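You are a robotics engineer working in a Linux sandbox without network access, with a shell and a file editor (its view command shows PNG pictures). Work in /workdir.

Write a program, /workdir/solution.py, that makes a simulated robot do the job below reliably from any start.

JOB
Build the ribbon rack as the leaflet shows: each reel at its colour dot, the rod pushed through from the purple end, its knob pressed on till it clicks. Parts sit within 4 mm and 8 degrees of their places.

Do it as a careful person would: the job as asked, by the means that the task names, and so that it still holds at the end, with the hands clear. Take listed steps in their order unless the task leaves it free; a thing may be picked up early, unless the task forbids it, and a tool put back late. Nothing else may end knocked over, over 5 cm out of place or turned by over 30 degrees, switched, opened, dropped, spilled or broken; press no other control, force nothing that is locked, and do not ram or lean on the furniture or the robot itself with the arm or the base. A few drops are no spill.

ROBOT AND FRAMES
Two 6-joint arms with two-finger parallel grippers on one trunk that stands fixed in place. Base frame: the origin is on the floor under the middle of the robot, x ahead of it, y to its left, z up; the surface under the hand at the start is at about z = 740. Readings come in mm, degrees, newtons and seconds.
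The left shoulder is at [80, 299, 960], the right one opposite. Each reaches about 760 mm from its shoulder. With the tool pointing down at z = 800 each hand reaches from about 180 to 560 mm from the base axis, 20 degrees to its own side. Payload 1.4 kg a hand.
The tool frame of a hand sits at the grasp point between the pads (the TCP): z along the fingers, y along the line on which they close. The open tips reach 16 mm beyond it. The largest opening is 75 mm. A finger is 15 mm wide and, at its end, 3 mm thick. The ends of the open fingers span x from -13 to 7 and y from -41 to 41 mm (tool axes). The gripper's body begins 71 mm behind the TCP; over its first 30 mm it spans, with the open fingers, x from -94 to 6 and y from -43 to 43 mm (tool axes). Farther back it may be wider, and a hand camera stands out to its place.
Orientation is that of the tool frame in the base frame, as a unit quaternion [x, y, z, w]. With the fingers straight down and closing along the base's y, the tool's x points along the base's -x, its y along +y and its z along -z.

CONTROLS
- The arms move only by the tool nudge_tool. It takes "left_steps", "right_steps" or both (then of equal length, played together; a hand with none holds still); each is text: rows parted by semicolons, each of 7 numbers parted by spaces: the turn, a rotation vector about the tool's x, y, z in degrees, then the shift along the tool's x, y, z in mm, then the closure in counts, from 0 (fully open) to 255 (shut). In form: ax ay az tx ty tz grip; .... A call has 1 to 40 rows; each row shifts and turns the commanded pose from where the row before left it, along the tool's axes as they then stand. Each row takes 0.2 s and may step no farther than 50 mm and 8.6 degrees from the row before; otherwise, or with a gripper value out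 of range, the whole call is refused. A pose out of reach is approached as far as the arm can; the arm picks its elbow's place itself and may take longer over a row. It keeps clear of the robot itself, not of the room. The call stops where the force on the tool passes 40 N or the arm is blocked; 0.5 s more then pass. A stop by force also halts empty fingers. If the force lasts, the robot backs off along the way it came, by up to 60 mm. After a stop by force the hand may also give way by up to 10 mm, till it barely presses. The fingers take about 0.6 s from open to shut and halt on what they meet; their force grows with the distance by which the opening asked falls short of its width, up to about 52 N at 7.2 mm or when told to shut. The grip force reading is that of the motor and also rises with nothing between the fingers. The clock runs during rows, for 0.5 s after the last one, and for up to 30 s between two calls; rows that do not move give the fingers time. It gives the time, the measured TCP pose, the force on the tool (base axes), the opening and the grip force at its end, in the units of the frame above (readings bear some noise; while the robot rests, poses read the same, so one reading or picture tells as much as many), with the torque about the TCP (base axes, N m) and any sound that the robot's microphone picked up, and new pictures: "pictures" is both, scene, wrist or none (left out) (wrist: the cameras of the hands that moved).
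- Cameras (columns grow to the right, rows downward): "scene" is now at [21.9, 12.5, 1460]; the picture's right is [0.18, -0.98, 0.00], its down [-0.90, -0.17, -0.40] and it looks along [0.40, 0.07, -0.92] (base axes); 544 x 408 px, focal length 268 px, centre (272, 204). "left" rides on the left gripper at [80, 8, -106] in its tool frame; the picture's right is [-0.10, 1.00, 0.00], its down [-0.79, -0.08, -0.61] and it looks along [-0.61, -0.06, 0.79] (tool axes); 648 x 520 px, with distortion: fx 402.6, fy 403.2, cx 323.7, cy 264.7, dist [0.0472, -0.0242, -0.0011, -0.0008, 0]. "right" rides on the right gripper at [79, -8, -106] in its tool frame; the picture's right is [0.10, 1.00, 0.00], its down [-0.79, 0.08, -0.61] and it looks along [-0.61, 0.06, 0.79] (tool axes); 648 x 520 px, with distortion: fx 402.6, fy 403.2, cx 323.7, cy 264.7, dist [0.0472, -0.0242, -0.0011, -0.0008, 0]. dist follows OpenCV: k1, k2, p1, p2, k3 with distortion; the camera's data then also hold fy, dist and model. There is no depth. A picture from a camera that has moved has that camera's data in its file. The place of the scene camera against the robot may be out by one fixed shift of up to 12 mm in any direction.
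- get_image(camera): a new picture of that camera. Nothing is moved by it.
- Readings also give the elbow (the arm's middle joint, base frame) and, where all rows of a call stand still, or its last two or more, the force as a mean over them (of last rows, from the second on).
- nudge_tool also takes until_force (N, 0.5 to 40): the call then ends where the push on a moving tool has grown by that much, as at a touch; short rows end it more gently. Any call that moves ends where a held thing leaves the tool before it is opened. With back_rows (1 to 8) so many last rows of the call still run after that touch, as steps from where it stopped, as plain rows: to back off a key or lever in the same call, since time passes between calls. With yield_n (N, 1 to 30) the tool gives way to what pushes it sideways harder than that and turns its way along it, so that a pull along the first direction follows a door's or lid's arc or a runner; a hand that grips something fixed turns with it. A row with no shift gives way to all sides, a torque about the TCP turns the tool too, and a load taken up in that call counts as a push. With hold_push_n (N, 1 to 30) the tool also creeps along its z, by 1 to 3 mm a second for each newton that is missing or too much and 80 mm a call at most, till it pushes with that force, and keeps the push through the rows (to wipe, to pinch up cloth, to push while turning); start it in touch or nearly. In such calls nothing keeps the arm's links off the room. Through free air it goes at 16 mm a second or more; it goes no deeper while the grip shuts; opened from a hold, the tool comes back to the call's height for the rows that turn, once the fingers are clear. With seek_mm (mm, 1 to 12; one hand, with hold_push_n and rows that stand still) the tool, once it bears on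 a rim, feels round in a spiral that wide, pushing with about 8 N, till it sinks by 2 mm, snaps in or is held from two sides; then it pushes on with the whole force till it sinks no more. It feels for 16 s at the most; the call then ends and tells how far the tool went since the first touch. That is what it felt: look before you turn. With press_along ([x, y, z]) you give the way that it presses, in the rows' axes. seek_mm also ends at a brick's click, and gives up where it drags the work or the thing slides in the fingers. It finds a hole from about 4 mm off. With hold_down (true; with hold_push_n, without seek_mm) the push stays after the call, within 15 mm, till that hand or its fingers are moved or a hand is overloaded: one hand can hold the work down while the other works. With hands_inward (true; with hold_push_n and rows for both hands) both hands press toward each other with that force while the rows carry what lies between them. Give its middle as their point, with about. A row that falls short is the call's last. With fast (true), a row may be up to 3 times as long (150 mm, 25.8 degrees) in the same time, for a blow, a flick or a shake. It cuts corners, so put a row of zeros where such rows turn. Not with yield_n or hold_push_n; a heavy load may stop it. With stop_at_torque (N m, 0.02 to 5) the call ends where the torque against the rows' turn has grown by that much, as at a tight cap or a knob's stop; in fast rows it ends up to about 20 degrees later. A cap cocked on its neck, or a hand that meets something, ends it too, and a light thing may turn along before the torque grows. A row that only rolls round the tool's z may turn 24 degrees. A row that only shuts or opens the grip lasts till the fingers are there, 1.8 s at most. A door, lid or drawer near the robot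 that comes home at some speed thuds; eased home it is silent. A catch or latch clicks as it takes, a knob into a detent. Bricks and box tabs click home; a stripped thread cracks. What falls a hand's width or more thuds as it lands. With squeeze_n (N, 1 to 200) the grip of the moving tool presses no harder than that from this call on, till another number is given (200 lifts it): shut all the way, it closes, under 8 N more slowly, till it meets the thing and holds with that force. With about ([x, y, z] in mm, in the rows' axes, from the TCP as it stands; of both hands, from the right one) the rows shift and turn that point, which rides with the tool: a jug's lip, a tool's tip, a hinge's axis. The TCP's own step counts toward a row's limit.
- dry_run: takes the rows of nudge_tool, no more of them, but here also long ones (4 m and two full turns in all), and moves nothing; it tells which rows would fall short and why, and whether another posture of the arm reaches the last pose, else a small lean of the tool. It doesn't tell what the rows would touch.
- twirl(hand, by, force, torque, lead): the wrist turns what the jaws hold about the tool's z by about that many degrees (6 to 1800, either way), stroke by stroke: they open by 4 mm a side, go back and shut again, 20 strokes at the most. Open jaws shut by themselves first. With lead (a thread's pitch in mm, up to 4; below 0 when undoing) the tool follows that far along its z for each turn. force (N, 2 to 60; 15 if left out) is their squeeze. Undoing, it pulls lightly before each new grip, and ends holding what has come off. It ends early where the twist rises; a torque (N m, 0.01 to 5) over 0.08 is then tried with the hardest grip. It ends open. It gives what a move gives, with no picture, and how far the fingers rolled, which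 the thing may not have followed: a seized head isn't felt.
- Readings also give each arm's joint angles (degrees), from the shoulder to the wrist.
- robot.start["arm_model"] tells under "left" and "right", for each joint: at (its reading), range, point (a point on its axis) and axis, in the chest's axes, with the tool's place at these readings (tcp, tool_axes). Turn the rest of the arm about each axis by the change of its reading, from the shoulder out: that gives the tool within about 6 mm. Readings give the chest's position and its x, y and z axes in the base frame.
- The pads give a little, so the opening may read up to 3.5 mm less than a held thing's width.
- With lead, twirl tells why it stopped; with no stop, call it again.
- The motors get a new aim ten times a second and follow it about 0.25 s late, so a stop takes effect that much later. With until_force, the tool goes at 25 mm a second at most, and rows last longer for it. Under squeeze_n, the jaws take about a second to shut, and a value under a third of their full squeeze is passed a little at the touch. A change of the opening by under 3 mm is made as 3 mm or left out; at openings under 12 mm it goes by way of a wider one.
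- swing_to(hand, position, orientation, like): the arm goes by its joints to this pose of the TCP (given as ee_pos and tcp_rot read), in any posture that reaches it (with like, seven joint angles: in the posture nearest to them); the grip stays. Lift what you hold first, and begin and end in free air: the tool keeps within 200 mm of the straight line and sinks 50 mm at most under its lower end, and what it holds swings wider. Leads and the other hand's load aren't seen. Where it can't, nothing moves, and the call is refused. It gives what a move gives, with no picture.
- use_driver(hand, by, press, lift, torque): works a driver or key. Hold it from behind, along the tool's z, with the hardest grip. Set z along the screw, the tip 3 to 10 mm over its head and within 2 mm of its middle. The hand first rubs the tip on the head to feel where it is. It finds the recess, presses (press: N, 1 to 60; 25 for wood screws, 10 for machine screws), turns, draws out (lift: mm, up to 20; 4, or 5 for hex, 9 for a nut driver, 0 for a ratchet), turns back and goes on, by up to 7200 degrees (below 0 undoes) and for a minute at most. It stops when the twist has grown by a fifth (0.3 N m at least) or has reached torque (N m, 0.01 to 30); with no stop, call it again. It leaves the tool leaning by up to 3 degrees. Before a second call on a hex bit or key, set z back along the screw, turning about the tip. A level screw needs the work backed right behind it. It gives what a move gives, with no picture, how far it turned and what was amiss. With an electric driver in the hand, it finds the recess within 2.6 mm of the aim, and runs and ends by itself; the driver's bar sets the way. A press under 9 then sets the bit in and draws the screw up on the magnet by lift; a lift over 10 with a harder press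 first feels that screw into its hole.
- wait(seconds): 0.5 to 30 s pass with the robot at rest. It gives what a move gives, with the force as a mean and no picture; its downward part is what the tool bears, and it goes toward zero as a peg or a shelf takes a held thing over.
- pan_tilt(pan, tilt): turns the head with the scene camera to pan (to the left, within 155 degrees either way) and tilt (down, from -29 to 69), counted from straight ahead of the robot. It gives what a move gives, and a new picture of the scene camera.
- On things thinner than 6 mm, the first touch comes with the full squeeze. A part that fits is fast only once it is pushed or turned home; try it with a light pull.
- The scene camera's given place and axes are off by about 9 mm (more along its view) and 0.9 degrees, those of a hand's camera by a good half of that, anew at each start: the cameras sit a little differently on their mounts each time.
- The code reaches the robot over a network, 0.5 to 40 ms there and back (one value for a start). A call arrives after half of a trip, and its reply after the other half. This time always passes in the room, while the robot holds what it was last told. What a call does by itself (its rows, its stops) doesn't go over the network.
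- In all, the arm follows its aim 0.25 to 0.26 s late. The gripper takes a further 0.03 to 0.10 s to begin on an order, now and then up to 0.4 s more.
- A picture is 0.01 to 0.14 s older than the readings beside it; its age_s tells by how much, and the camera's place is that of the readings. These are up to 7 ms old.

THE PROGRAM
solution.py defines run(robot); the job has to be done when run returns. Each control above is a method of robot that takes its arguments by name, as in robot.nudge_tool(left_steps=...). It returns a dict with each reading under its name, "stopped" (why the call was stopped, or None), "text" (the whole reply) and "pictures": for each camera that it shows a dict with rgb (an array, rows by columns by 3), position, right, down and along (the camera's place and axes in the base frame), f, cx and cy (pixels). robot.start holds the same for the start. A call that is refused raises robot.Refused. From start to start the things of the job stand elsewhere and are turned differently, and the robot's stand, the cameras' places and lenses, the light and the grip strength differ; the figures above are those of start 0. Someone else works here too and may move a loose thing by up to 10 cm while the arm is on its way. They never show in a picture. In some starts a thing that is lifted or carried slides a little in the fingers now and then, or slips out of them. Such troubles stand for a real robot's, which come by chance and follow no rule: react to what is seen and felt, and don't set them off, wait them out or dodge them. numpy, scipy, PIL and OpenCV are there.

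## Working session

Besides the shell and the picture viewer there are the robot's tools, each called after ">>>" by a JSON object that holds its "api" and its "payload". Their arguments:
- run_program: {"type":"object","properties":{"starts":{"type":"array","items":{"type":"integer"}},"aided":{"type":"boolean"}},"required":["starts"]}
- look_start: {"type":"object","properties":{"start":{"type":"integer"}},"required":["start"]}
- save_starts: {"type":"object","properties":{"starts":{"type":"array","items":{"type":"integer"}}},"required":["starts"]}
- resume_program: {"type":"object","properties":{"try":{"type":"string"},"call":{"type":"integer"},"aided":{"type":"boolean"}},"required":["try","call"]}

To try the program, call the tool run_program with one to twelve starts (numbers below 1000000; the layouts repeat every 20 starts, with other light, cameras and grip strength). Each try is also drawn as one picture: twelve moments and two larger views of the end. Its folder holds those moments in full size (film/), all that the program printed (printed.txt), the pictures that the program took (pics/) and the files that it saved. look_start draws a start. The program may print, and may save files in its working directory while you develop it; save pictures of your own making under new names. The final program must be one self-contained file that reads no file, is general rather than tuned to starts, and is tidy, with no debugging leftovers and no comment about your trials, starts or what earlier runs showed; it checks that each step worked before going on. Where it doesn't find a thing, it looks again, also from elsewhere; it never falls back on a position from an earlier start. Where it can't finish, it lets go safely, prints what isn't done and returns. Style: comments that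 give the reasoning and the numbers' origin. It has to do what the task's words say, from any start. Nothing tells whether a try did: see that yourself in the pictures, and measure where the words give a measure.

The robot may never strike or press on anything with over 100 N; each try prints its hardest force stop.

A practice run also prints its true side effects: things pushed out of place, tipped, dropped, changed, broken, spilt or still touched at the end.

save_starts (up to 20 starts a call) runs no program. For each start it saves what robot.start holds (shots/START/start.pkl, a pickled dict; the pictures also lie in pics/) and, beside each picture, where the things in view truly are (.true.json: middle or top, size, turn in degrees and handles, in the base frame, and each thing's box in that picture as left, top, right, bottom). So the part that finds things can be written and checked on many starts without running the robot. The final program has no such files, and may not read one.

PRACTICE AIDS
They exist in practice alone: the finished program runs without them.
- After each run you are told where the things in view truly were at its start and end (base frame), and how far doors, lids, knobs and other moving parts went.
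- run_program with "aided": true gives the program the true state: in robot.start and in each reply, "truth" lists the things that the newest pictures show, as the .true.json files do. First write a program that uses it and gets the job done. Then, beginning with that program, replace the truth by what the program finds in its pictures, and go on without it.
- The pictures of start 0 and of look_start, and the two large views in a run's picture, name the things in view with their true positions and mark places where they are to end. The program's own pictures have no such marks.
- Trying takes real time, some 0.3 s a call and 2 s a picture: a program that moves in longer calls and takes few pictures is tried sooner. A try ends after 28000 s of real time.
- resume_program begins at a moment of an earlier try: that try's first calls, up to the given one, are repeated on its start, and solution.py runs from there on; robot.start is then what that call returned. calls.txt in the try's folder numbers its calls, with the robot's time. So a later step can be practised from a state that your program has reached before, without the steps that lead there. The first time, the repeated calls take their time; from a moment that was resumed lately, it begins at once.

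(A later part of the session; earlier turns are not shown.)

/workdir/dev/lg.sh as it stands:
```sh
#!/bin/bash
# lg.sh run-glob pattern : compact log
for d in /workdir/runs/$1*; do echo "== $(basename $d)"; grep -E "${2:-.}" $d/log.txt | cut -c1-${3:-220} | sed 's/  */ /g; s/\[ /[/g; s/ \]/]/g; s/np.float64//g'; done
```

```bash
cd /workdir; dev/lg.sh 013 "PLATE|REEL|ROD|KNOB|tap|home|grip|>>|Error|Trouble" 150 | tail -120
```

```text
[69] tap [1.8 1.73 7.15 0.22 0.05 0.01] -> [0.46 -0.26] -2.7 [-0.9 -0.2 0.7]
[71] home [0.25 0.02 1.94 0.2 0.1 -0.07] [1.9 1.5 4.9]
[74] PLATE 5 0
[87] grip end plate [-0.8 0.01 -2.89 0.02 -0.38 0.02] 76 0.72 [0.45 0.15 0.35 0.18 1.21 0.2]
[94] tap [1.68 1.39 4.08 0.1 -0.18 0.07] -> [-0.94 -0.82] -7.6 [0.5 0.1 0.2]
[96] home [0.28 0.01 1.12 -0.2 0.34 0.15] [0.1 0.8 9.2]
[99] PLATE 1 0
[114] grip divider [-0.96 -0.05 -0.06 -0.02 -0.18 0.] 51 0.59 [0.68 0.17 0.49 0.18 1.64 0.2]
[124] tap [1.28 1.36 4.28 -0.85 -0.77 -1.09] -> [-0.42 -0.79] -3.8 [-0.3 0. -0.1]
[126] home [-0.11 0.11 2.63 0.05 0.27 -0.13] [0. 0.4 5.3]
[129] PLATE 2 0
[144] grip divider [-0.5 -0.08 -0.28 -0.03 0. 0.01] 53 0.58 [0.62 0.16 0.47 0.18 1.66 0.2]
[151] tap [0.89 1.02 3.39 -0.43 -0.03 -0.93] -> [1.11 1.26] 1.3 [-1. -1.7 4.1]
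[159] tap [1.66 1.75 3.48 -1.01 0.78 0.45] -> [-0.03 -0.33] -7.5 [-1.3 -0.1 0.8]
[161] home [-0.11 0.08 2.82 -0.53 0.44 0.02] [1. -0.8 5.4]
[164] PLATE 3 0
[181] grip divider [-1.3 -0.04 -1.05 -0.01 -0.28 0.01] 60 0.67 [0.66 0.16 0.48 0.18 1.54 0.2]
[192] tap [1.1 2.03 4.81 -1.07 -0.75 -0.6] -> [-1.45 -0.82] -7.2 [-0.8 -1. 0.8]
[194] home [-0.44 0.03 2.29 -0.11 -0.12 0.05] [0.4 1. 3.7]
[197] PLATE 4 0
[210] grip divider [-1.17 -0.02 -1.54 0. -0.46 0.02] 68 0.78 [0.62 0.16 0.47 0.18 1.46 0.2]
[217] tap [0.89 1.08 2.47 0.11 -0.03 0.9] -> [-0.5 -0.18] -2.0 [-1.5 -0.4 2.7]
[221] tap [0.79 1.32 2.11 -0.53 0.69 0.63] -> [-0.43 0.23] -5.7 [-0.9 -1.3 0.3]
[223] home [0.1 0.17 2.5 -0.22 0.23 0.17] [0.9 -0.4 4.1]
[226] REEL red
[238] grip red reel [1.16 0.02 -4.88 0.01 -0. 0.01] 27 0.47 [0.42 0.16 0.71 0.2 0.01 0.19]
[245] tap [1.1 -0.74 2.44 0.03 0.28 -0.77] -> [-2.64 1.76] -8.1 [-0.1 -0.3 -0.5]
[247] home [1.27 -0.12 -1.99 -0.04 -0.16 -0.29] [0.1 -0.6 5.1]
[250] REEL yellow
[262] grip yellow reel [-0.23 0.03 -2.22 0.05 -0. 0.02] 55 0.96 [0.38 0.13 0.65 0.19 0.01 0.18]
[272] tap [0.7 -0.03 4.98 0.71 0.81 -0.11] -> [-2.83 2.68] -10.3 [0.2 0.2 0.9]
[274] home [0.32 0.07 0.4 0.23 0.24 0.13] [0.7 0.2 6.9]
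[277] REEL green
[287] grip green reel [-0.41 0.04 -2.78 0.05 -0. -0.] 42 0.75 [0.41 0.15 0.78 0.19 0.01 0.19]
[293] tap [1.04 -0.28 3.03 0.21 0.64 0.03] -> [-2.18 2.54] -9.1 [0.2 -0.4 0.8]
[295] home [0.23 0.77 0.69 -0.02 -0.1 0.05] [1.1 -1.4 6.8]
[298] REEL blue
[308] grip blue reel [0.22 0.02 -2.23 0.01 0. -0.02] 45 0.8 [0.37 0.13 0.79 0.18 0.01 0.18]
[315] tap [0.86 -0.29 4.06 0.63 0.46 0.62] -> [-1.98 2.49] -6.9 [-0.6 0.7 -0.4]
[317] home [0.43 0.42 0.75 -0. 0.21 -0.04] [1.1 -0.1 7.]
[320] REEL purple
[331] grip purple reel [0.35 0.02 -3.4 0.02 0. -0.] 35 0.62 [0.38 0.16 0.78 0.19 0.01 0.19]
[338] tap [0.82 -0.7 4.17 0.2 0.13 -0.07] -> [-1.56 1.43] -1.6 [0.3 -0.7 3.6]
[344] tap [0.64 -1.01 4.74 0.19 0.48 -0.17] -> [-1.64 1.46] -2.5 [-1.1 0.7 4.2]
[352] tap [0.58 0.99 2.75 0.76 0.14 0.58] -> [-1.14 2.83] -2.2 [-1. 1. 2.1]
[360] tap [-0.29 -1.36 1.68 0.13 0.64 0.27] -> [-3.17 1.72] -8.1 [-1. 0.3 0.1]
[362] home [0.96 -0.04 -0.44 -0.14 -0.28 -0.04] [1.4 0.5 3.9]
[365] ROD
[382] grip rod [0.04 2.64 -0.97 0.38 -0. 0.] 15 0.21 [0.19 1.58 0.64 3.32 0.2 0.2]
 self.check_grip(arm, [arm.look()], -93 * Y)
 File "solution.py", line 954, in check_grip
 raise Trouble(f'the {kind.name} is not to be made out in the fingers')
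<run_path>.Trouble: the rod is not to be made out in the fingers
== 013_start1
[35] PLATE 0 None
[48] grip end plate [-0.23 -0.01 -2.66 -0.02 -0.09 0.01] 76 0.77 [0.53 0.11 0.39 0.19 1.45 0.19]
[55] tap [1.09 0.43 2.09 -0.22 0.51 -0.41] -> [-1.05 -0.7] -5.7 [-0.6 0.2 0.1]
[57] home [0.38 -0.07 1.38 0.39 -0.27 0.16] [1.5 1. 3.1]
[74] grip end plate [-1.1 0.08 3.89 0.05 -0.13 -0.01] 73 0.83 [0.44 0.13 0.35 0.19 1.26 0.19]
[80] tap [1.35 -0.48 3.35 0.27 0.12 0.19] -> [-0.92 0.17] -7.9 [-0.4 0.5 -0.9]
[82] home [0.17 -0.26 1.23 -0.05 0.3 -0.45] [-0.7 -0.3 2.6]
[85] PLATE 5 0
[99] grip end plate [1.12 0.06 -3.07 0. 0.41 -0.02] 90 0.87 [0.55 0.11 0.41 0.19 1.38 0.19]
[109] tap [0.83 0.62 2.78 -0.53 0.45 -0.39] -> [-0.85 -0.7] -6.4 [-0.5 -1. 0.8]
[111] home [-0.25 -0.04 0.91 0.05 -0.05 0.14] [2.3 1.4 3.1]
[114] PLATE 1 30
[128] grip divider [-1.07 0.08 -4.73 0.02 -1.78 -0.02] 52 0.55 [0.65 0.11 0.54 0.18 2.13 0.19]
[139] tap [2.06 2.2 6.67 -0.71 0.88 -0.08] -> [0.73 0.54] -3.2 [0.2 1.6 2.4]
[141] home [1.54 1.24 10.97 0.18 -0.26 -0.14] [0.2 0. 4.5]
[143] home [2.02 1.38 10.88 0.18 -0.44 0.41] [-1.5 -1.4 7.5]
[148] tap [1.09 1.02 4.49 0.39 -0.37 -0.84] -> [-0.85 -0.72] -4.6 [-1.7 -1.2 0.8]
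[150] home [-1.2 -0.08 -1.58 0.11 0.13 -0.07] [0.8 1.4 3.5]
[153] PLATE 2 20
[166] grip divider [1.06 0.08 -1.58 0.02 -0.78 -0.03] 63 0.74 [0.7 0.11 0.51 0.18 1.58 0.19]
[176] tap [3.85 3.99 6.6 -0.28 0.51 -0.28] -> [3.09 2.98] 0.9 [1.1 1.5 7.4]
[184] tap [0.39 0.5 2.21 -0.94 1.2 0.11] -> [-0.69 -0.18] -10.3 [0.4 2. 0.9]
[186] home [-0.12 0.11 2.35 0.16 -0.18 -0.03] [0.7 0.6 3.4]
[189] PLATE 3 15
[204] grip divider [-0.14 0.06 -1.3 0.01 -1.28 -0.02] 79 0.88 [0.54 0.1 0.47 0.18 1.22 0.19]
[214] tap [2.19 1.7 3.87 0.07 -0.14 -0.1] -> [1.12 0.5] 0.3 [-2.7 -3.2 2.5]
[222] tap [0.66 0.07 0.56 0.03 -0.11 -0.66] -> [0.48 -0.09] -1.6 [-1. 0.6 2.2]
[228] tap [1.72 1.05 2.77 0.25 -0.36 0.63] -> [1.68 0.98] -0.5 [-1.2 -0.5 1.3]
[236] tap [1.87 3.22 5.25 0.59 -0.14 0.61] -> [1.82 3.18] -0.5 [-2.8 -1.6 2.2]
[241] tap [0.28 1.33 2.98 0.4 0.05 0.57] -> [0.92 1.97] -0.3 [-0.9 -1.5 2.]
[246] tap [1.11 0.87 5.13 0.74 -0.61 -0.39] -> [0.91 0.68] -0.8 [-2. -2.2 2.3]
[254] tap [2.27 0.64 1.68 0.53 -0.79 0.02] -> [2.98 1.39] -0.4 [-0.4 0.1 2.7]
[262] tap [-0.75 1.26 2.05 1.02 -0.27 0.27] -> [0.67 2.72] -0.0 [0.4 -0.4 2.1]
[266] tap [1.15 1.3 5.33 0.65 -0.4 0.36] -> [1.92 2.19] -0.0 [-1. -1.8 0.2]
[274] tap [0.84 0.62 2.55 0.1 0.03 0.35] -> [2.24 2.11] 0.3 [1. 0.5 2.4]
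 self.fit_plate(END_PLATE if slot in (0, 5) else DIVIDER, slot)
 raise Trouble(f'the {arm.part.kind.name} does not go in')
<run_path>.Trouble: the divider does not go in
== 013_start11
[35] PLATE 0 None
[49] grip end plate [-0.15 -0.15 -2.12 -0.05 -0.61 0.04] 76 0.81 [0.55 0.13 0.44 0.18 1.47 0.19]
[56] tap [0.71 0.19 3.12 -0.01 0.19 0.15] -> [-0.55 -0.47] -1.7 [-0.6 0.1 0.7]
[61] tap [1.08 0.54 4.35 0.2 -0.06 0.05] -> [-0.7 -0.45] -3.5 [-1.7 -0.7 -0.2]
[63] home [0.43 -0.16 1.14 0.11 -0.02 -0.13] [-0.8 1.3 6.3]
[83] grip end plate [1.3 0.08 -1.47 0.05 1.76 0.01] 67 0.67 [0.67 0.12 0.62 0.18 1.87 0.19]
[93] tap [2.24 -0.59 2.94 -0.42 0.94 -0.4] -> [0.65 -0.15] -6.4 [-0.6 1. 1.1]
[95] home [2.42 -0.46 -1.35 0.46 0.31 0.05] [-0.1 0.2 5.]
[98] PLATE 5 15
[112] grip end plate [-0.02 -0.06 -2.11 0. 0.18 0.02] 91 0.88 [0.46 0.12 0.4 0.17 1.23 0.19]
[120] tap [1.72 0.84 3.53 -0.09 0.53 -0.04] -> [-0.52 -0.42] -6.2 [-1.9 -1.3 -1.3]
[122] home [-0.02 -0.13 0.52 0.25 0.03 0.14] [0.9 0. 2.8]
[125] PLATE 1 35
[144] grip divider [0.62 -0.07 -0.74 -0.03 -0.6 0.03] 50 0.57 [0.88 0.14 0.72 0.18 1.72 0.19]
[154] tap [2.15 1.82 4.09 -0.85 0.55 0.55] -> [2.1 2.08] 3.4 [-1.6 -1.4 4.1]
[162] tap [3.48 2.9 11.06 -0.66 0.44 0.56] -> [3.84 2.99] 9.9 [-3.3 -1.6 5.7]
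[170] tap [5.22 3.71 10.55 -0.27 -0.12 -0.33] -> [6.27 2.77] 9.7 [-4.2 -3.4 6.9]
[178] tap [4.22 4.67 10.72 -0.04 -0.67 -1.37] -> [5.35 3.22] 9.4 [-3.8 -2.9 7.2]
[186] tap [3.23 4.05 9.85 -1.33 -2.48 -0.97] -> [3.01 4.24] 8.8 [-2.7 -1.9 8.7]
[194] tap [4.91 3.94 10.26 -0.1 -2.06 -0.82] -> [5.22 3.4] 8.7 [-2.2 -1.6 9.2]
[202] tap [6.66 3.8 9.87 0.62 -2.99 -1.09] -> [6.82 3.24] 8.7 [-2.3 -0.1 10.4]
[210] tap [4.04 4.82 8.71 0.82 -2.47 -0.14] -> [4.62 5.] 8.0 [-2.3 -1.8 10.5]
[218] tap [4.84 3.99 9.71 1.83 -2.76 -0.76] -> [4.77 3.8] 8.8 [-3.4 -1.5 10.7]
[226] tap [4.85 2.38 9.23 1.93 -2.01 0.05] -> [5.3 2.73] 9.0 [-2.5 -0.5 13.4]
 self.fit_plate(END_PLATE if slot in (0, 5) else DIVIDER, slot)
 raise Trouble(f'the {arm.part.kind.name} does not go in')
<run_path>.Trouble: the divider does not go in
```

```bash
cd /workdir; ls; ls dev dev/src runs 2>/dev/null | head -120; wc -l dev/src/*.py
```

```text
__pycache__
dev
pics
runs
shots
solution.py
start0
dev:
basic.py
bundle.py
cal.pkl
core.py
dbg.py
exp1.py
exp2.py
exp3.py
exp4.py
expbase.py
finger.pkl
j.pkl
kin.py
lg.sh
lib.py
m.py
mk.sh
models.py
plot.py
src
t1.py
t10.py
t11.py
t12.py
t13.py
t14.py
t2.py
t20.py
t21.py
t22.py
t23.py
t24.py
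t25.py
t26.py
t27.py
t28.py
t3.py
t4.py
t5.py
t6.py
t7.py
t8.py
t9.py
v.py
vis.py
wrap.py

dev/src:
1_geo.py
2_vision.py
3_shapes.py
4_arm.py
5_find.py
6_cell.py
7_job.py

runs:
002_start0
003_start0
004_start0
005_start0
006_start0
006_start1
006_start3
007_start1
008_start1
008_start4
009_start1
010_start0
010_start1
010_start16
011_start1
012_start0
012_start16
013_start0
013_start1
013_start11
   77 dev/src/1_geo.py
  205 dev/src/2_vision.py
  180 dev/src/3_shapes.py
  250 dev/src/4_arm.py
   37 dev/src/5_find.py
  139 dev/src/6_cell.py
  307 dev/src/7_job.py
 1195 total
```

```bash
cd /workdir; cat dev/src/1_geo.py dev/src/2_vision.py dev/src/3_shapes.py
```

```text
import copy

import cv2
import numpy as np
from scipy.optimize import least_squares
from scipy.spatial.transform import Rotation

X, Y, Z = np.eye(3)


# ---------------------------------------------------------------- geometry
# Poses are 4 x 4 matrices; lengths are in mm and angles in degrees.

def frame(R=None, p=(0, 0, 0)):
    T = np.eye(4)
    if R is not None:
        T[:3, :3] = R
    T[:3, 3] = p
    return T


def shift(*p):
    return frame(None, np.ravel(p))


def turn(v):
    return frame(Rotation.from_rotvec(np.radians(v)).as_matrix())


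def twist(x):
    return shift(x[:3]) @ turn(x[3:])


def inv(T):
    return frame(T[:3, :3].T, -T[:3, :3].T @ T[:3, 3])


def apply(T, P):
    return np.asarray(P, float) @ T[:3, :3].T + T[:3, 3]


def angles(T):
    return np.degrees(Rotation.from_matrix(T[:3, :3]).as_rotvec())


def six(T):
    return np.r_[T[:3, 3], angles(T)]


def gap(A, B):
    """Shift and turn, in the outer frame's axes, that take pose B to pose A."""
    return np.r_[A[:3, 3] - B[:3, 3], angles(A @ inv(B))]


def norm(v):
    return np.linalg.norm(v, axis=-1)


def unit(v):
    v = np.asarray(v, float)
    return v / np.maximum(norm(v), 1e-9)[..., None]


def ramp(x, zero, one):
    return np.clip((x - zero) / (one - zero), 0, 1)


def between(A, B, s):
    return frame((A @ turn(s * angles(inv(A) @ B)))[:3, :3], (1 - s) * A[:3, 3] + s * B[:3, 3])


def hand_down(yaw=0., lean=0., pitch=0.):
    """Fingers down with the camera towards the robot; then leant away from the camera,
    turned about the vertical, and pitched so that the fingers point forward."""
    return turn(-pitch * Y) @ turn(yaw * Z) @ turn(-lean * Y) @ turn(180 * Y)


# ---------------------------------------------------------------- pictures

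class View:
    """One picture, its lens and the camera's pose."""

    def __init__(self, picture):
        self.rgb = np.asarray(picture['rgb'], np.float32)
        self.f = np.array([picture['f'], picture.get('fy', picture['f'])], float)
        self.c = np.array([picture['cx'], picture['cy']], float)
        self.dist = np.array(picture.get('dist', np.zeros(5)), float)
        axes = np.array([picture['right'], picture['down'], picture['along']], float).T
        self.pose = frame(Rotation.from_matrix(axes).as_matrix(), picture['position'])
        self.free = np.ones(self.rgb.shape[:2], np.uint8)   # 0 where the hand hides the view

    def project(self, T, P):
        """Pixels of the points P of a thing that has the pose T."""
        P = apply(inv(self.pose) @ T, P)
        xy = np.clip(P[..., :2] / np.maximum(P[..., 2:], 1), -1.6, 1.6)
        x, y = xy[..., 0], xy[..., 1]
        k1, k2, p1, p2, k3 = self.dist
        r = x * x + y * y
        g = 1 + r * (k1 + r * (k2 + r * k3))
        return self.c + self.f * np.stack([x * g + 2 * p1 * x * y + p2 * (r + 2 * x * x),
                                           y * g + 2 * p2 * x * y + p1 * (r + 2 * y * y)], -1)

    def rays(self, uv):
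        lens = np.array([[self.f[0], 0, self.c[0]], [0, self.f[1], self.c[1]], [0, 0, 1]])
        xy = cv2.undistortPoints(np.asarray(uv, float).reshape(-1, 1, 2), lens, self.dist)[:, 0]
        return unit(np.c_[xy, np.ones(len(xy))]) @ self.pose[:3, :3].T

    def at_height(self, uv, z):
        d = self.rays(uv)
        return self.pose[:3, 3] + d * (z - self.pose[2, 3]) / np.minimum(d[:, 2:], -.02)

    def eye(self, T):
        return apply(inv(T), self.pose[:3, 3])

    def sample(self, uv):
        uv = np.asarray(uv, np.float32)
        return cv2.remap(self.rgb, uv[..., 0], uv[..., 1], cv2.INTER_LINEAR,
                         borderMode=cv2.BORDER_REPLICATE)

    def paint(self, hulls, T=np.eye(4)):
        """The pixels that convex bodies, given by their corners, cover."""
        mask = np.zeros_like(self.free)
        for hull in hulls:
            if apply(inv(self.pose) @ T, hull)[:, 2].min() > 1:
                corners = np.round(16 * self.project(T, hull)).astype(np.int32)
                cv2.fillConvexPoly(mask, cv2.convexHull(corners), 1, cv2.LINE_8, 4)
        return mask

    def without(self, hulls, T=np.eye(4)):
        """This view less what these bodies hide."""
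        view = copy.copy(self)
        view.free = self.free & ~cv2.dilate(self.paint(hulls, T), np.ones((5, 5), np.uint8))
        return view

    def shows(self, uv):
        h, w = self.free.shape
        u, v = np.round(uv[..., 0]).astype(int), np.round(uv[..., 1]).astype(int)
        inside = (u > 3) & (u < w - 4) & (v > 3) & (v < h - 4)
        return inside & (self.free[v.clip(0, h - 1), u.clip(0, w - 1)] > 0)


# Ratios of the colour channels hardly change with shade; the 8 keeps dark noise down.

def redness(c):
    return np.log((c[..., 0] + 8) / (c[..., 1] + 8))


def yellowness(c):
    return np.log((c[..., 1] + 8) / (c[..., 2] + 8))


def light(c):
    return np.log(c.mean(-1) + 8)


def warmth(c):
    return redness(c) + .5 * yellowness(c)


def chroma(c):
    return np.hypot(redness(c), yellowness(c))


def woodiness(c):
    r, y = redness(c), yellowness(c)
    return ramp(r, .03, .12) * ramp(r, .9, .75) * ramp(y, .05, .15) * ramp(y, .95, .8)


def hue_step(a, b):
    return np.hypot(redness(a) - redness(b), yellowness(a) - yellowness(b))


# How well the colours inside (i) and outside (o) suit an edge of each kind, from 0 to 1.
WOOD, SLOT, DOT, REEL, FINGER, HOLE = range(6)
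SUITS = {
    WOOD: lambda i, o: np.maximum(ramp(warmth(i) - warmth(o), .04, .2),
                                  ramp(hue_step(i, o), .4, .6) * woodiness(i)),
    SLOT: lambda i, o: ramp(light(o) - light(i), .03, .25) * ramp(warmth(i), .2, .35),
    DOT: lambda i, o: ramp(hue_step(i, o), .1, .25) * ramp(light(i) - light(o), -1.2, -.9),
    REEL: lambda i, o: ramp(chroma(i), .25, .45) * ramp(hue_step(i, o), .15, .35),
    FINGER: lambda i, o: (ramp(chroma(i), .35, .2) * ramp(light(i), 5.1, 4.8)
                          * ramp(abs(light(o) - light(i)) + 2 * hue_step(i, o), .05, .4)),
    HOLE: lambda i, o: ramp(abs(light(o) - light(i)) + hue_step(i, o), .03, .2),
}


def suits(kind, inner, outer):
    out = np.zeros(inner.shape[:-1])
    for k in np.unique(kind):
        out[kind == k] = SUITS[k](inner[kind == k], outer[kind == k])
    return out


def outline_in(view, T, shape):
    """The shape's edge points, their pixels, their outward normals there, and their kinds."""
    P, along, outward, kind = shape(view.eye(T))
    uv = view.project(T, P)
    n = unit((view.project(T, P + .2 * along) - uv)[:, ::-1] * [1, -1])
    n *= np.where(np.sum(n * (view.project(T, P + .2 * outward) - uv), 1) < 0, -1, 1)[:, None]
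    return P, uv, n, kind


def find_edges(view, T, shape, reach):
    """Looks across the expected outline, reach pixels either way, for the best edge."""
    P, uv, n, kind = outline_in(view, T, shape)
    s = np.arange(-reach - 3, reach + 3.01, .5)
    across = uv[:, None] + s[:, None] * n[:, None]
    along = (n[:, ::-1] * [1, -1])[:, None]
    strip = np.mean([view.sample(across + k * along) for k in range(-2, 3)], 0)
    slope = norm(strip[:, 2:] - strip[:, :-2])[:, 4:-4]
    before, here, after = slope[:, :-2], slope[:, 1:-1], slope[:, 2:]
    m, s = here.shape[1], s[6:-6]
    inner = (strip[:, :m] + strip[:, 2:m + 2]) / 2
    outer = (strip[:, 10:m + 10] + strip[:, 12:m + 12]) / 2
    score = ((here >= before) & (here > after)) * suits(kind, inner, outer)
    score *= np.sqrt(ramp(here / (inner + outer + 1).mean(-1), .015, .15))
    score *= 1 - .5 * (s / reach) ** 2
    best = np.arange(len(uv)), score.argmax(1)
    a, b, c = before[best], here[best], after[best]
    offset = s[best[1]] + np.clip(.25 * (a - c) / np.minimum(a - 2 * b + c, -1e-6), -.5, .5)
    seen = view.shows(uv)
    return P[seen], (uv + offset[:, None] * n)[seen], n[seen], score[best][seen]


class Fit:
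    """Fits a thing's pose to its edges; sights are pairs of a view and a shape.

    spread is how far the pose may lie from prior (3 x mm, 3 x degrees, in the thing's axes);
    it settles what the views leave open. Afterwards count is the number of outline points that
    lie on an edge, share their part of all that should show, and error the uncertainty left."""

    def __init__(self, sights, T, spread, reaches=(8, 5, 3, 2), prior=None):
        prior, spread = T if prior is None else prior, np.array(spread, float)
        for reach in reaches:
            edges = [find_edges(view, T, shape, reach) for view, shape in sights]
            score = np.concatenate([e[3] for e in edges])

            def misses(T):
                return np.concatenate([np.sum((view.project(T, P) - uv) * n, 1)
                                       for (view, _), (P, uv, n, _) in zip(sights, edges)])

            for i in range(3):
                miss = misses(T)
                J = np.array([misses(T @ step) - miss for step in SMALL_STEPS]).T / .01
                w = score / (1 + (miss / max(.6, reach / (1.5 + i))) ** 2) ** 2 / (1 + reach / 4) ** 2
                H = J.T @ (J * w[:, None]) + np.diag(spread ** -2)
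                pull = J.T @ (w * miss) + six(inv(prior) @ T) / spread ** 2
                T = T @ twist(-np.linalg.solve(H, pull))
        self.pose = T
        self.count = int(np.sum((abs(misses(T)) < 1) & (score > .15)))
        self.share = self.count / max(1, len(score))
        self.error = np.sqrt(np.diag(np.linalg.inv(H)))


SMALL_STEPS = [twist(x) for x in .01 * np.eye(6)]


def grid(*spans):
    """All combinations of values from -a to a in steps of b, for each (a, b)."""
    axes = [np.arange(-a, a + .01, b) for a, b in spans]
    return np.stack(np.meshgrid(*axes), -1).reshape(-1, len(spans))


def best_of(sights, T, poses):
    """Of poses near T, the one whose outline suits the pictures best."""
    total = 0
    for view, shape in sights:
        P, _, n, kind = outline_in(view, T, shape)
        uv = view.project(np.eye(4), np.einsum('kij,pj->pki', poses[:, :3, :3], P) + poses[:, :3, 3])
        score = suits(kind, view.sample(uv - 2.5 * n[:, None]), view.sample(uv + 2.5 * n[:, None]))
        total = total + (score * view.shows(uv)).sum(0)
    return poses[np.argmax(total)]


def best_shift(view, T, shape, *spans):
    """The best pose on a grid of shifts along the camera's axes."""
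    steps = grid(*spans) @ view.pose[:3, :3].T
    poses = np.tile(T, (len(steps), 1, 1))
    poses[:, :3, 3] += steps
    return best_of([(view, shape)], T, poses)


# ---------------------------------------------------------------- shapes
# A shape maps the eye's place to outline points, their directions, outward sides and kinds.

def line(a, b, outward, kind, step=2.5, trim=1.):
    a, b = np.array(a, float), np.array(b, float)
    length = norm(b - a) - 2 * trim
    n = max(1, round(length / step))
    P = a + np.outer(trim + (np.arange(n) + .5) * length / n, unit(b - a))
    return P, np.tile(unit(b - a), (n, 1)), np.tile(outward, (n, 1)), np.full(n, kind)


def arc(centre, r, kind, n=16, start=0., end=2 * np.pi, up=Z):
    a = start + (np.arange(n) + .5) * (end - start) / n
    outward = np.outer(np.cos(a), X) + np.outer(np.sin(a), up)
    along = np.outer(-np.sin(a), X) + np.outer(np.cos(a), up)
    return centre + r * outward, along, outward, np.full(n, kind)


def join(pieces):
    return tuple(np.concatenate(column) for column in zip(*pieces))


BASE_HEIGHT = 17.5
BOARD_Z = 748.
PITCH = 31.1
AXIS_X, AXIS_Z = 4., 28.
SLOT_Y = (80.65, 46.65, 15.55, -15.55, -46.65, -80.65)
SLOT_WIDTH = (12.8, 6.8, 6.8, 6.8, 6.8, 12.8)
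DOT_X = -33.5
DOT_Y = {'red': 2 * PITCH, 'yellow': PITCH, 'green': 0., 'blue': -PITCH, 'purple': -2 * PITCH}


def base_shape(eye):
    corners = np.array([[44, 100, 0], [44, -100, 0], [-44, -100, 0], [-44, 100, 0.]])
    pieces = []
    for a, b in zip(corners, np.roll(corners, -1, 0)):
        outward = unit(a + b)
        down = Z * ((eye - a) @ outward > 0)   # a side that shows ends at its lower edge
        pieces.append(line(a - BASE_HEIGHT * down, b - BASE_HEIGHT * down, outward - down, WOOD, 5))
    for y, width in zip(SLOT_Y, SLOT_WIDTH):
        for s in (1, -1):
            side, end = y + s * width / 2, AXIS_X + s * 15.5
            pieces.append(line([AXIS_X - 15.5, side, 0], [AXIS_X + 15.5, side, 0], s * Y, SLOT, 3))
            pieces.append(line([end, y - width / 2, 0], [end, y + width / 2, 0], s * X, SLOT, 2))
    return join(pieces + [arc(np.array([DOT_X, y, 0]), 6.9, DOT, up=Y) for y in DOT_Y.values()])


def finger_shape(opening):
    pieces = []
    for s in (1, -1):
        def at(x, y, z):
            return x, s * (opening / 2 + y), z
        pieces += [line(at(6.5, 2.73, 13.95), at(6.5, 7.32, -12.1), s * Y, FINGER, 2),
                   line(at(6.5, 7.32, -12.1), at(6.5, 21.03, -45), s * Y, FINGER, 2),
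                   line(at(-6.49, 0, 13.26), at(-17.21, 0, 1.44), -s * Y, FINGER, 2),
                   line(at(-17.21, 0, 1.44), at(-45.45, 1.88, -30), -s * Y, FINGER, 3),
                   line(at(6.5, .7, 14.71), at(6.5, 2.3, 14.71), Z, FINGER, .4, 0)]
    return lambda eye: join(pieces)


def hand_hulls(opening):
    """Convex pieces of the gripper in the tool frame."""
    finger = np.array([[6.5, 0, 14.7], [6.5, 2.7, 14.7], [-6.5, 0, 13.3], [-17.2, 0, 1.4],
                       [6.5, 7.3, -12.1], [6.5, 0, -12.1], [-29, .8, -12.1], [-29, 7.3, -12.1]])
    root = np.array([[6.5, 26, -56], [6.5, 26, -72], [6.5, 1.9, -72], [-80, 3, -72], [-45.4, 1.9, -30]])
    hulls = [(h + [0, opening / 2, 0]) * [1, s, 1]
             for s in (1, -1) for h in (finger, np.r_[finger[4:], root])]
    return hulls + [np.array([[x, y, z] for x in (6.5, -94) for y in (-60, 60) for z in (-66, -101)])]


def plate_shape(thickness, hole, tab):
    centre = 27.5 * Z
    side = np.array([23, 0, 0]) - centre
    a = np.arctan2(side[2], side[0]) + np.arccos(12.5 / norm(side))
    pieces = [arc(centre, 12.5, WOOD, 14, a, np.pi - a), line([-14, 0, -tab], [14, 0, -tab], -Z, WOOD)]
    for s in (1, -1):
        outward = np.array([s * np.cos(a), 0, np.sin(a)])
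        pieces += [line([23 * s, 0, 0], centre + 12.5 * outward, outward, WOOD, 2),
                   line([23 * s, 0, 0], [15 * s, 0, 0], -Z, WOOD, 2)]
        if tab:
            pieces.append(line([15 * s, 0, -2], [15 * s, 0, -tab + 1], s * X, WOOD, 2))
    P, along, outward, kind = join(pieces)

    def shape(eye):
        rim_shows = np.sum((eye - P) * outward, 1) > 0
        out = []
        for s in (1, -1):
            on = rim_shows != (s * eye[1] > thickness / 2)
            out.append((P[on] + s * thickness / 2 * Y, along[on], outward[on] + s * Y, kind[on]))
            if s * eye[1] > .5 * norm(eye):
                out.append(arc(AXIS_Z * Z + s * thickness / 2 * Y, hole, HOLE))
            if s * eye[0] > 30 and eye[2] > 0:      # the near shoulder's corner
                out.append(line([23 * s, -thickness / 2, 0], [23 * s, thickness / 2, 0], s * X - Z, WOOD, 1))
        return join(out)
    return shape


def lathe_shape(profile, kind, holes=()):
    """A thing turned about its y axis; profile lists (y, radius)."""
    ys, radii = np.array(profile, float).T
    depth = np.arange(-60, 60, .8)[:, None]

    def shape(eye):
        away, azimuth = np.hypot(eye[0], eye[2]), np.arctan2(eye[2], eye[0])
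        pieces = [arc(y * Y, r, kind, int(12 + 1.5 * r), azimuth, azimuth + 2 * np.pi)
                  for y, r in profile]
        for (y0, r0), (y1, r1) in zip(profile, profile[1:]):
            if y1 - y0 > 2:
                half = np.arccos(np.clip((r0 + (r1 - r0) / (y1 - y0) * (eye[1] - y0)) / away, -1, 1))
                for a in (azimuth + half, azimuth - half):
                    o = np.array([np.cos(a), 0, np.sin(a)])
                    pieces.append(line(r0 * o + y0 * Y, r1 * o + y1 * Y, o, kind, 2 + (y1 - y0) / 80, .5))
        P, along, _, kinds = join(pieces)
        ray = unit(P - eye)
        n = unit(np.cross(ray, along))

        def hits(aside):
            Q = (P + aside * n)[:, None] + depth * ray[:, None]
            return (np.hypot(Q[..., 0], Q[..., 2]) < np.interp(Q[..., 1], ys, radii, 0, 0)).any(1)

        # An outline point has the thing on one side of its line of sight and air on the other.
        plus, minus = hits(-.4) & ~hits(.12), hits(.4) & ~hits(-.12)
        on = plus | minus
        out = [(P[on], along[on], np.where(plus[:, None], n, -n)[on], kinds[on])]
        return join(out + [arc(y * Y, r, HOLE) for y, r in holes
                           if (eye[1] - y) * np.sign(y) > .35 * norm(eye)])
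    return shape


REEL_PROFILE = [(-11, 27), (-9.7, 27), (-9.69, 25.5), (9.69, 25.5), (9.7, 27), (11, 27)]
KNOB_PROFILE = [(-11, 10.2), (-10.4, 11), (7.6, 11), (11, 5.2)]
ROD_PROFILE = [(-104, 4.5), (-100.4, 10.8), (-86, 10.8), (-82.5, 7.8), (-82.49, 4), (92, 4),
               (92.8, 3), (102.6, 3), (104, 1.9)]


def rim(radius, y, z=0., n=20):
    a = 2 * np.pi * np.arange(n) / n
    return np.c_[radius * np.cos(a), np.full(n, y), z + radius * np.sin(a)]


def placed(shape, T):
    """The shape, set at T."""
    def moved(eye):
        P, along, outward, kind = shape(apply(inv(T), eye))
        return apply(T, P), along @ T[:3, :3].T, outward @ T[:3, :3].T, kind
    return moved


class Kind:
    """A kind of part. In its own frame y is the rod's direction and z is up. width is what the
    fingers span; hulls are its convex pieces; seen is its shape when it stands in a slot."""

    def __init__(self, name, width, shape, hulls, seen=None):
        self.name, self.width, self.shape, self.hulls = name, width, shape, hulls
        self.seen, self.round = seen or shape, seen is None


TAB = 14.


def plate_kind(name, thickness, hole):
    faces = -thickness / 2, thickness / 2
    body = np.vstack([np.r_[rim(12.5, y, 27.5), [[23, y, 0], [-23, y, 0]]] for y in faces])
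    tab = np.array([[x, y, z] for x in (-15, 15) for y in faces for z in (0, -TAB)])
    return Kind(name, thickness, plate_shape(thickness, hole, TAB - .8), [body, tab],
                plate_shape(thickness, hole, 0))


def lathe_hull(profile):
    return np.vstack([rim(r, y) for y, r in profile])


END_PLATE, DIVIDER = plate_kind('end plate', 12, 4.6), plate_kind('divider', 6, 5.6)
REELS = {colour: Kind(f'{colour} reel', 22, lathe_shape(REEL_PROFILE, REEL, [(-11, 8), (11, 8)]),
                      [lathe_hull(REEL_PROFILE[::5])]) for colour in DOT_Y}
ROD = Kind('rod', 21.6, lathe_shape(ROD_PROFILE, WOOD),
           [lathe_hull(ROD_PROFILE[:4]), lathe_hull(ROD_PROFILE[4:])])
KNOB = Kind('knob', 22, lathe_shape(KNOB_PROFILE, WOOD, [(-11, 3.9)]), [lathe_hull(KNOB_PROFILE)])
```

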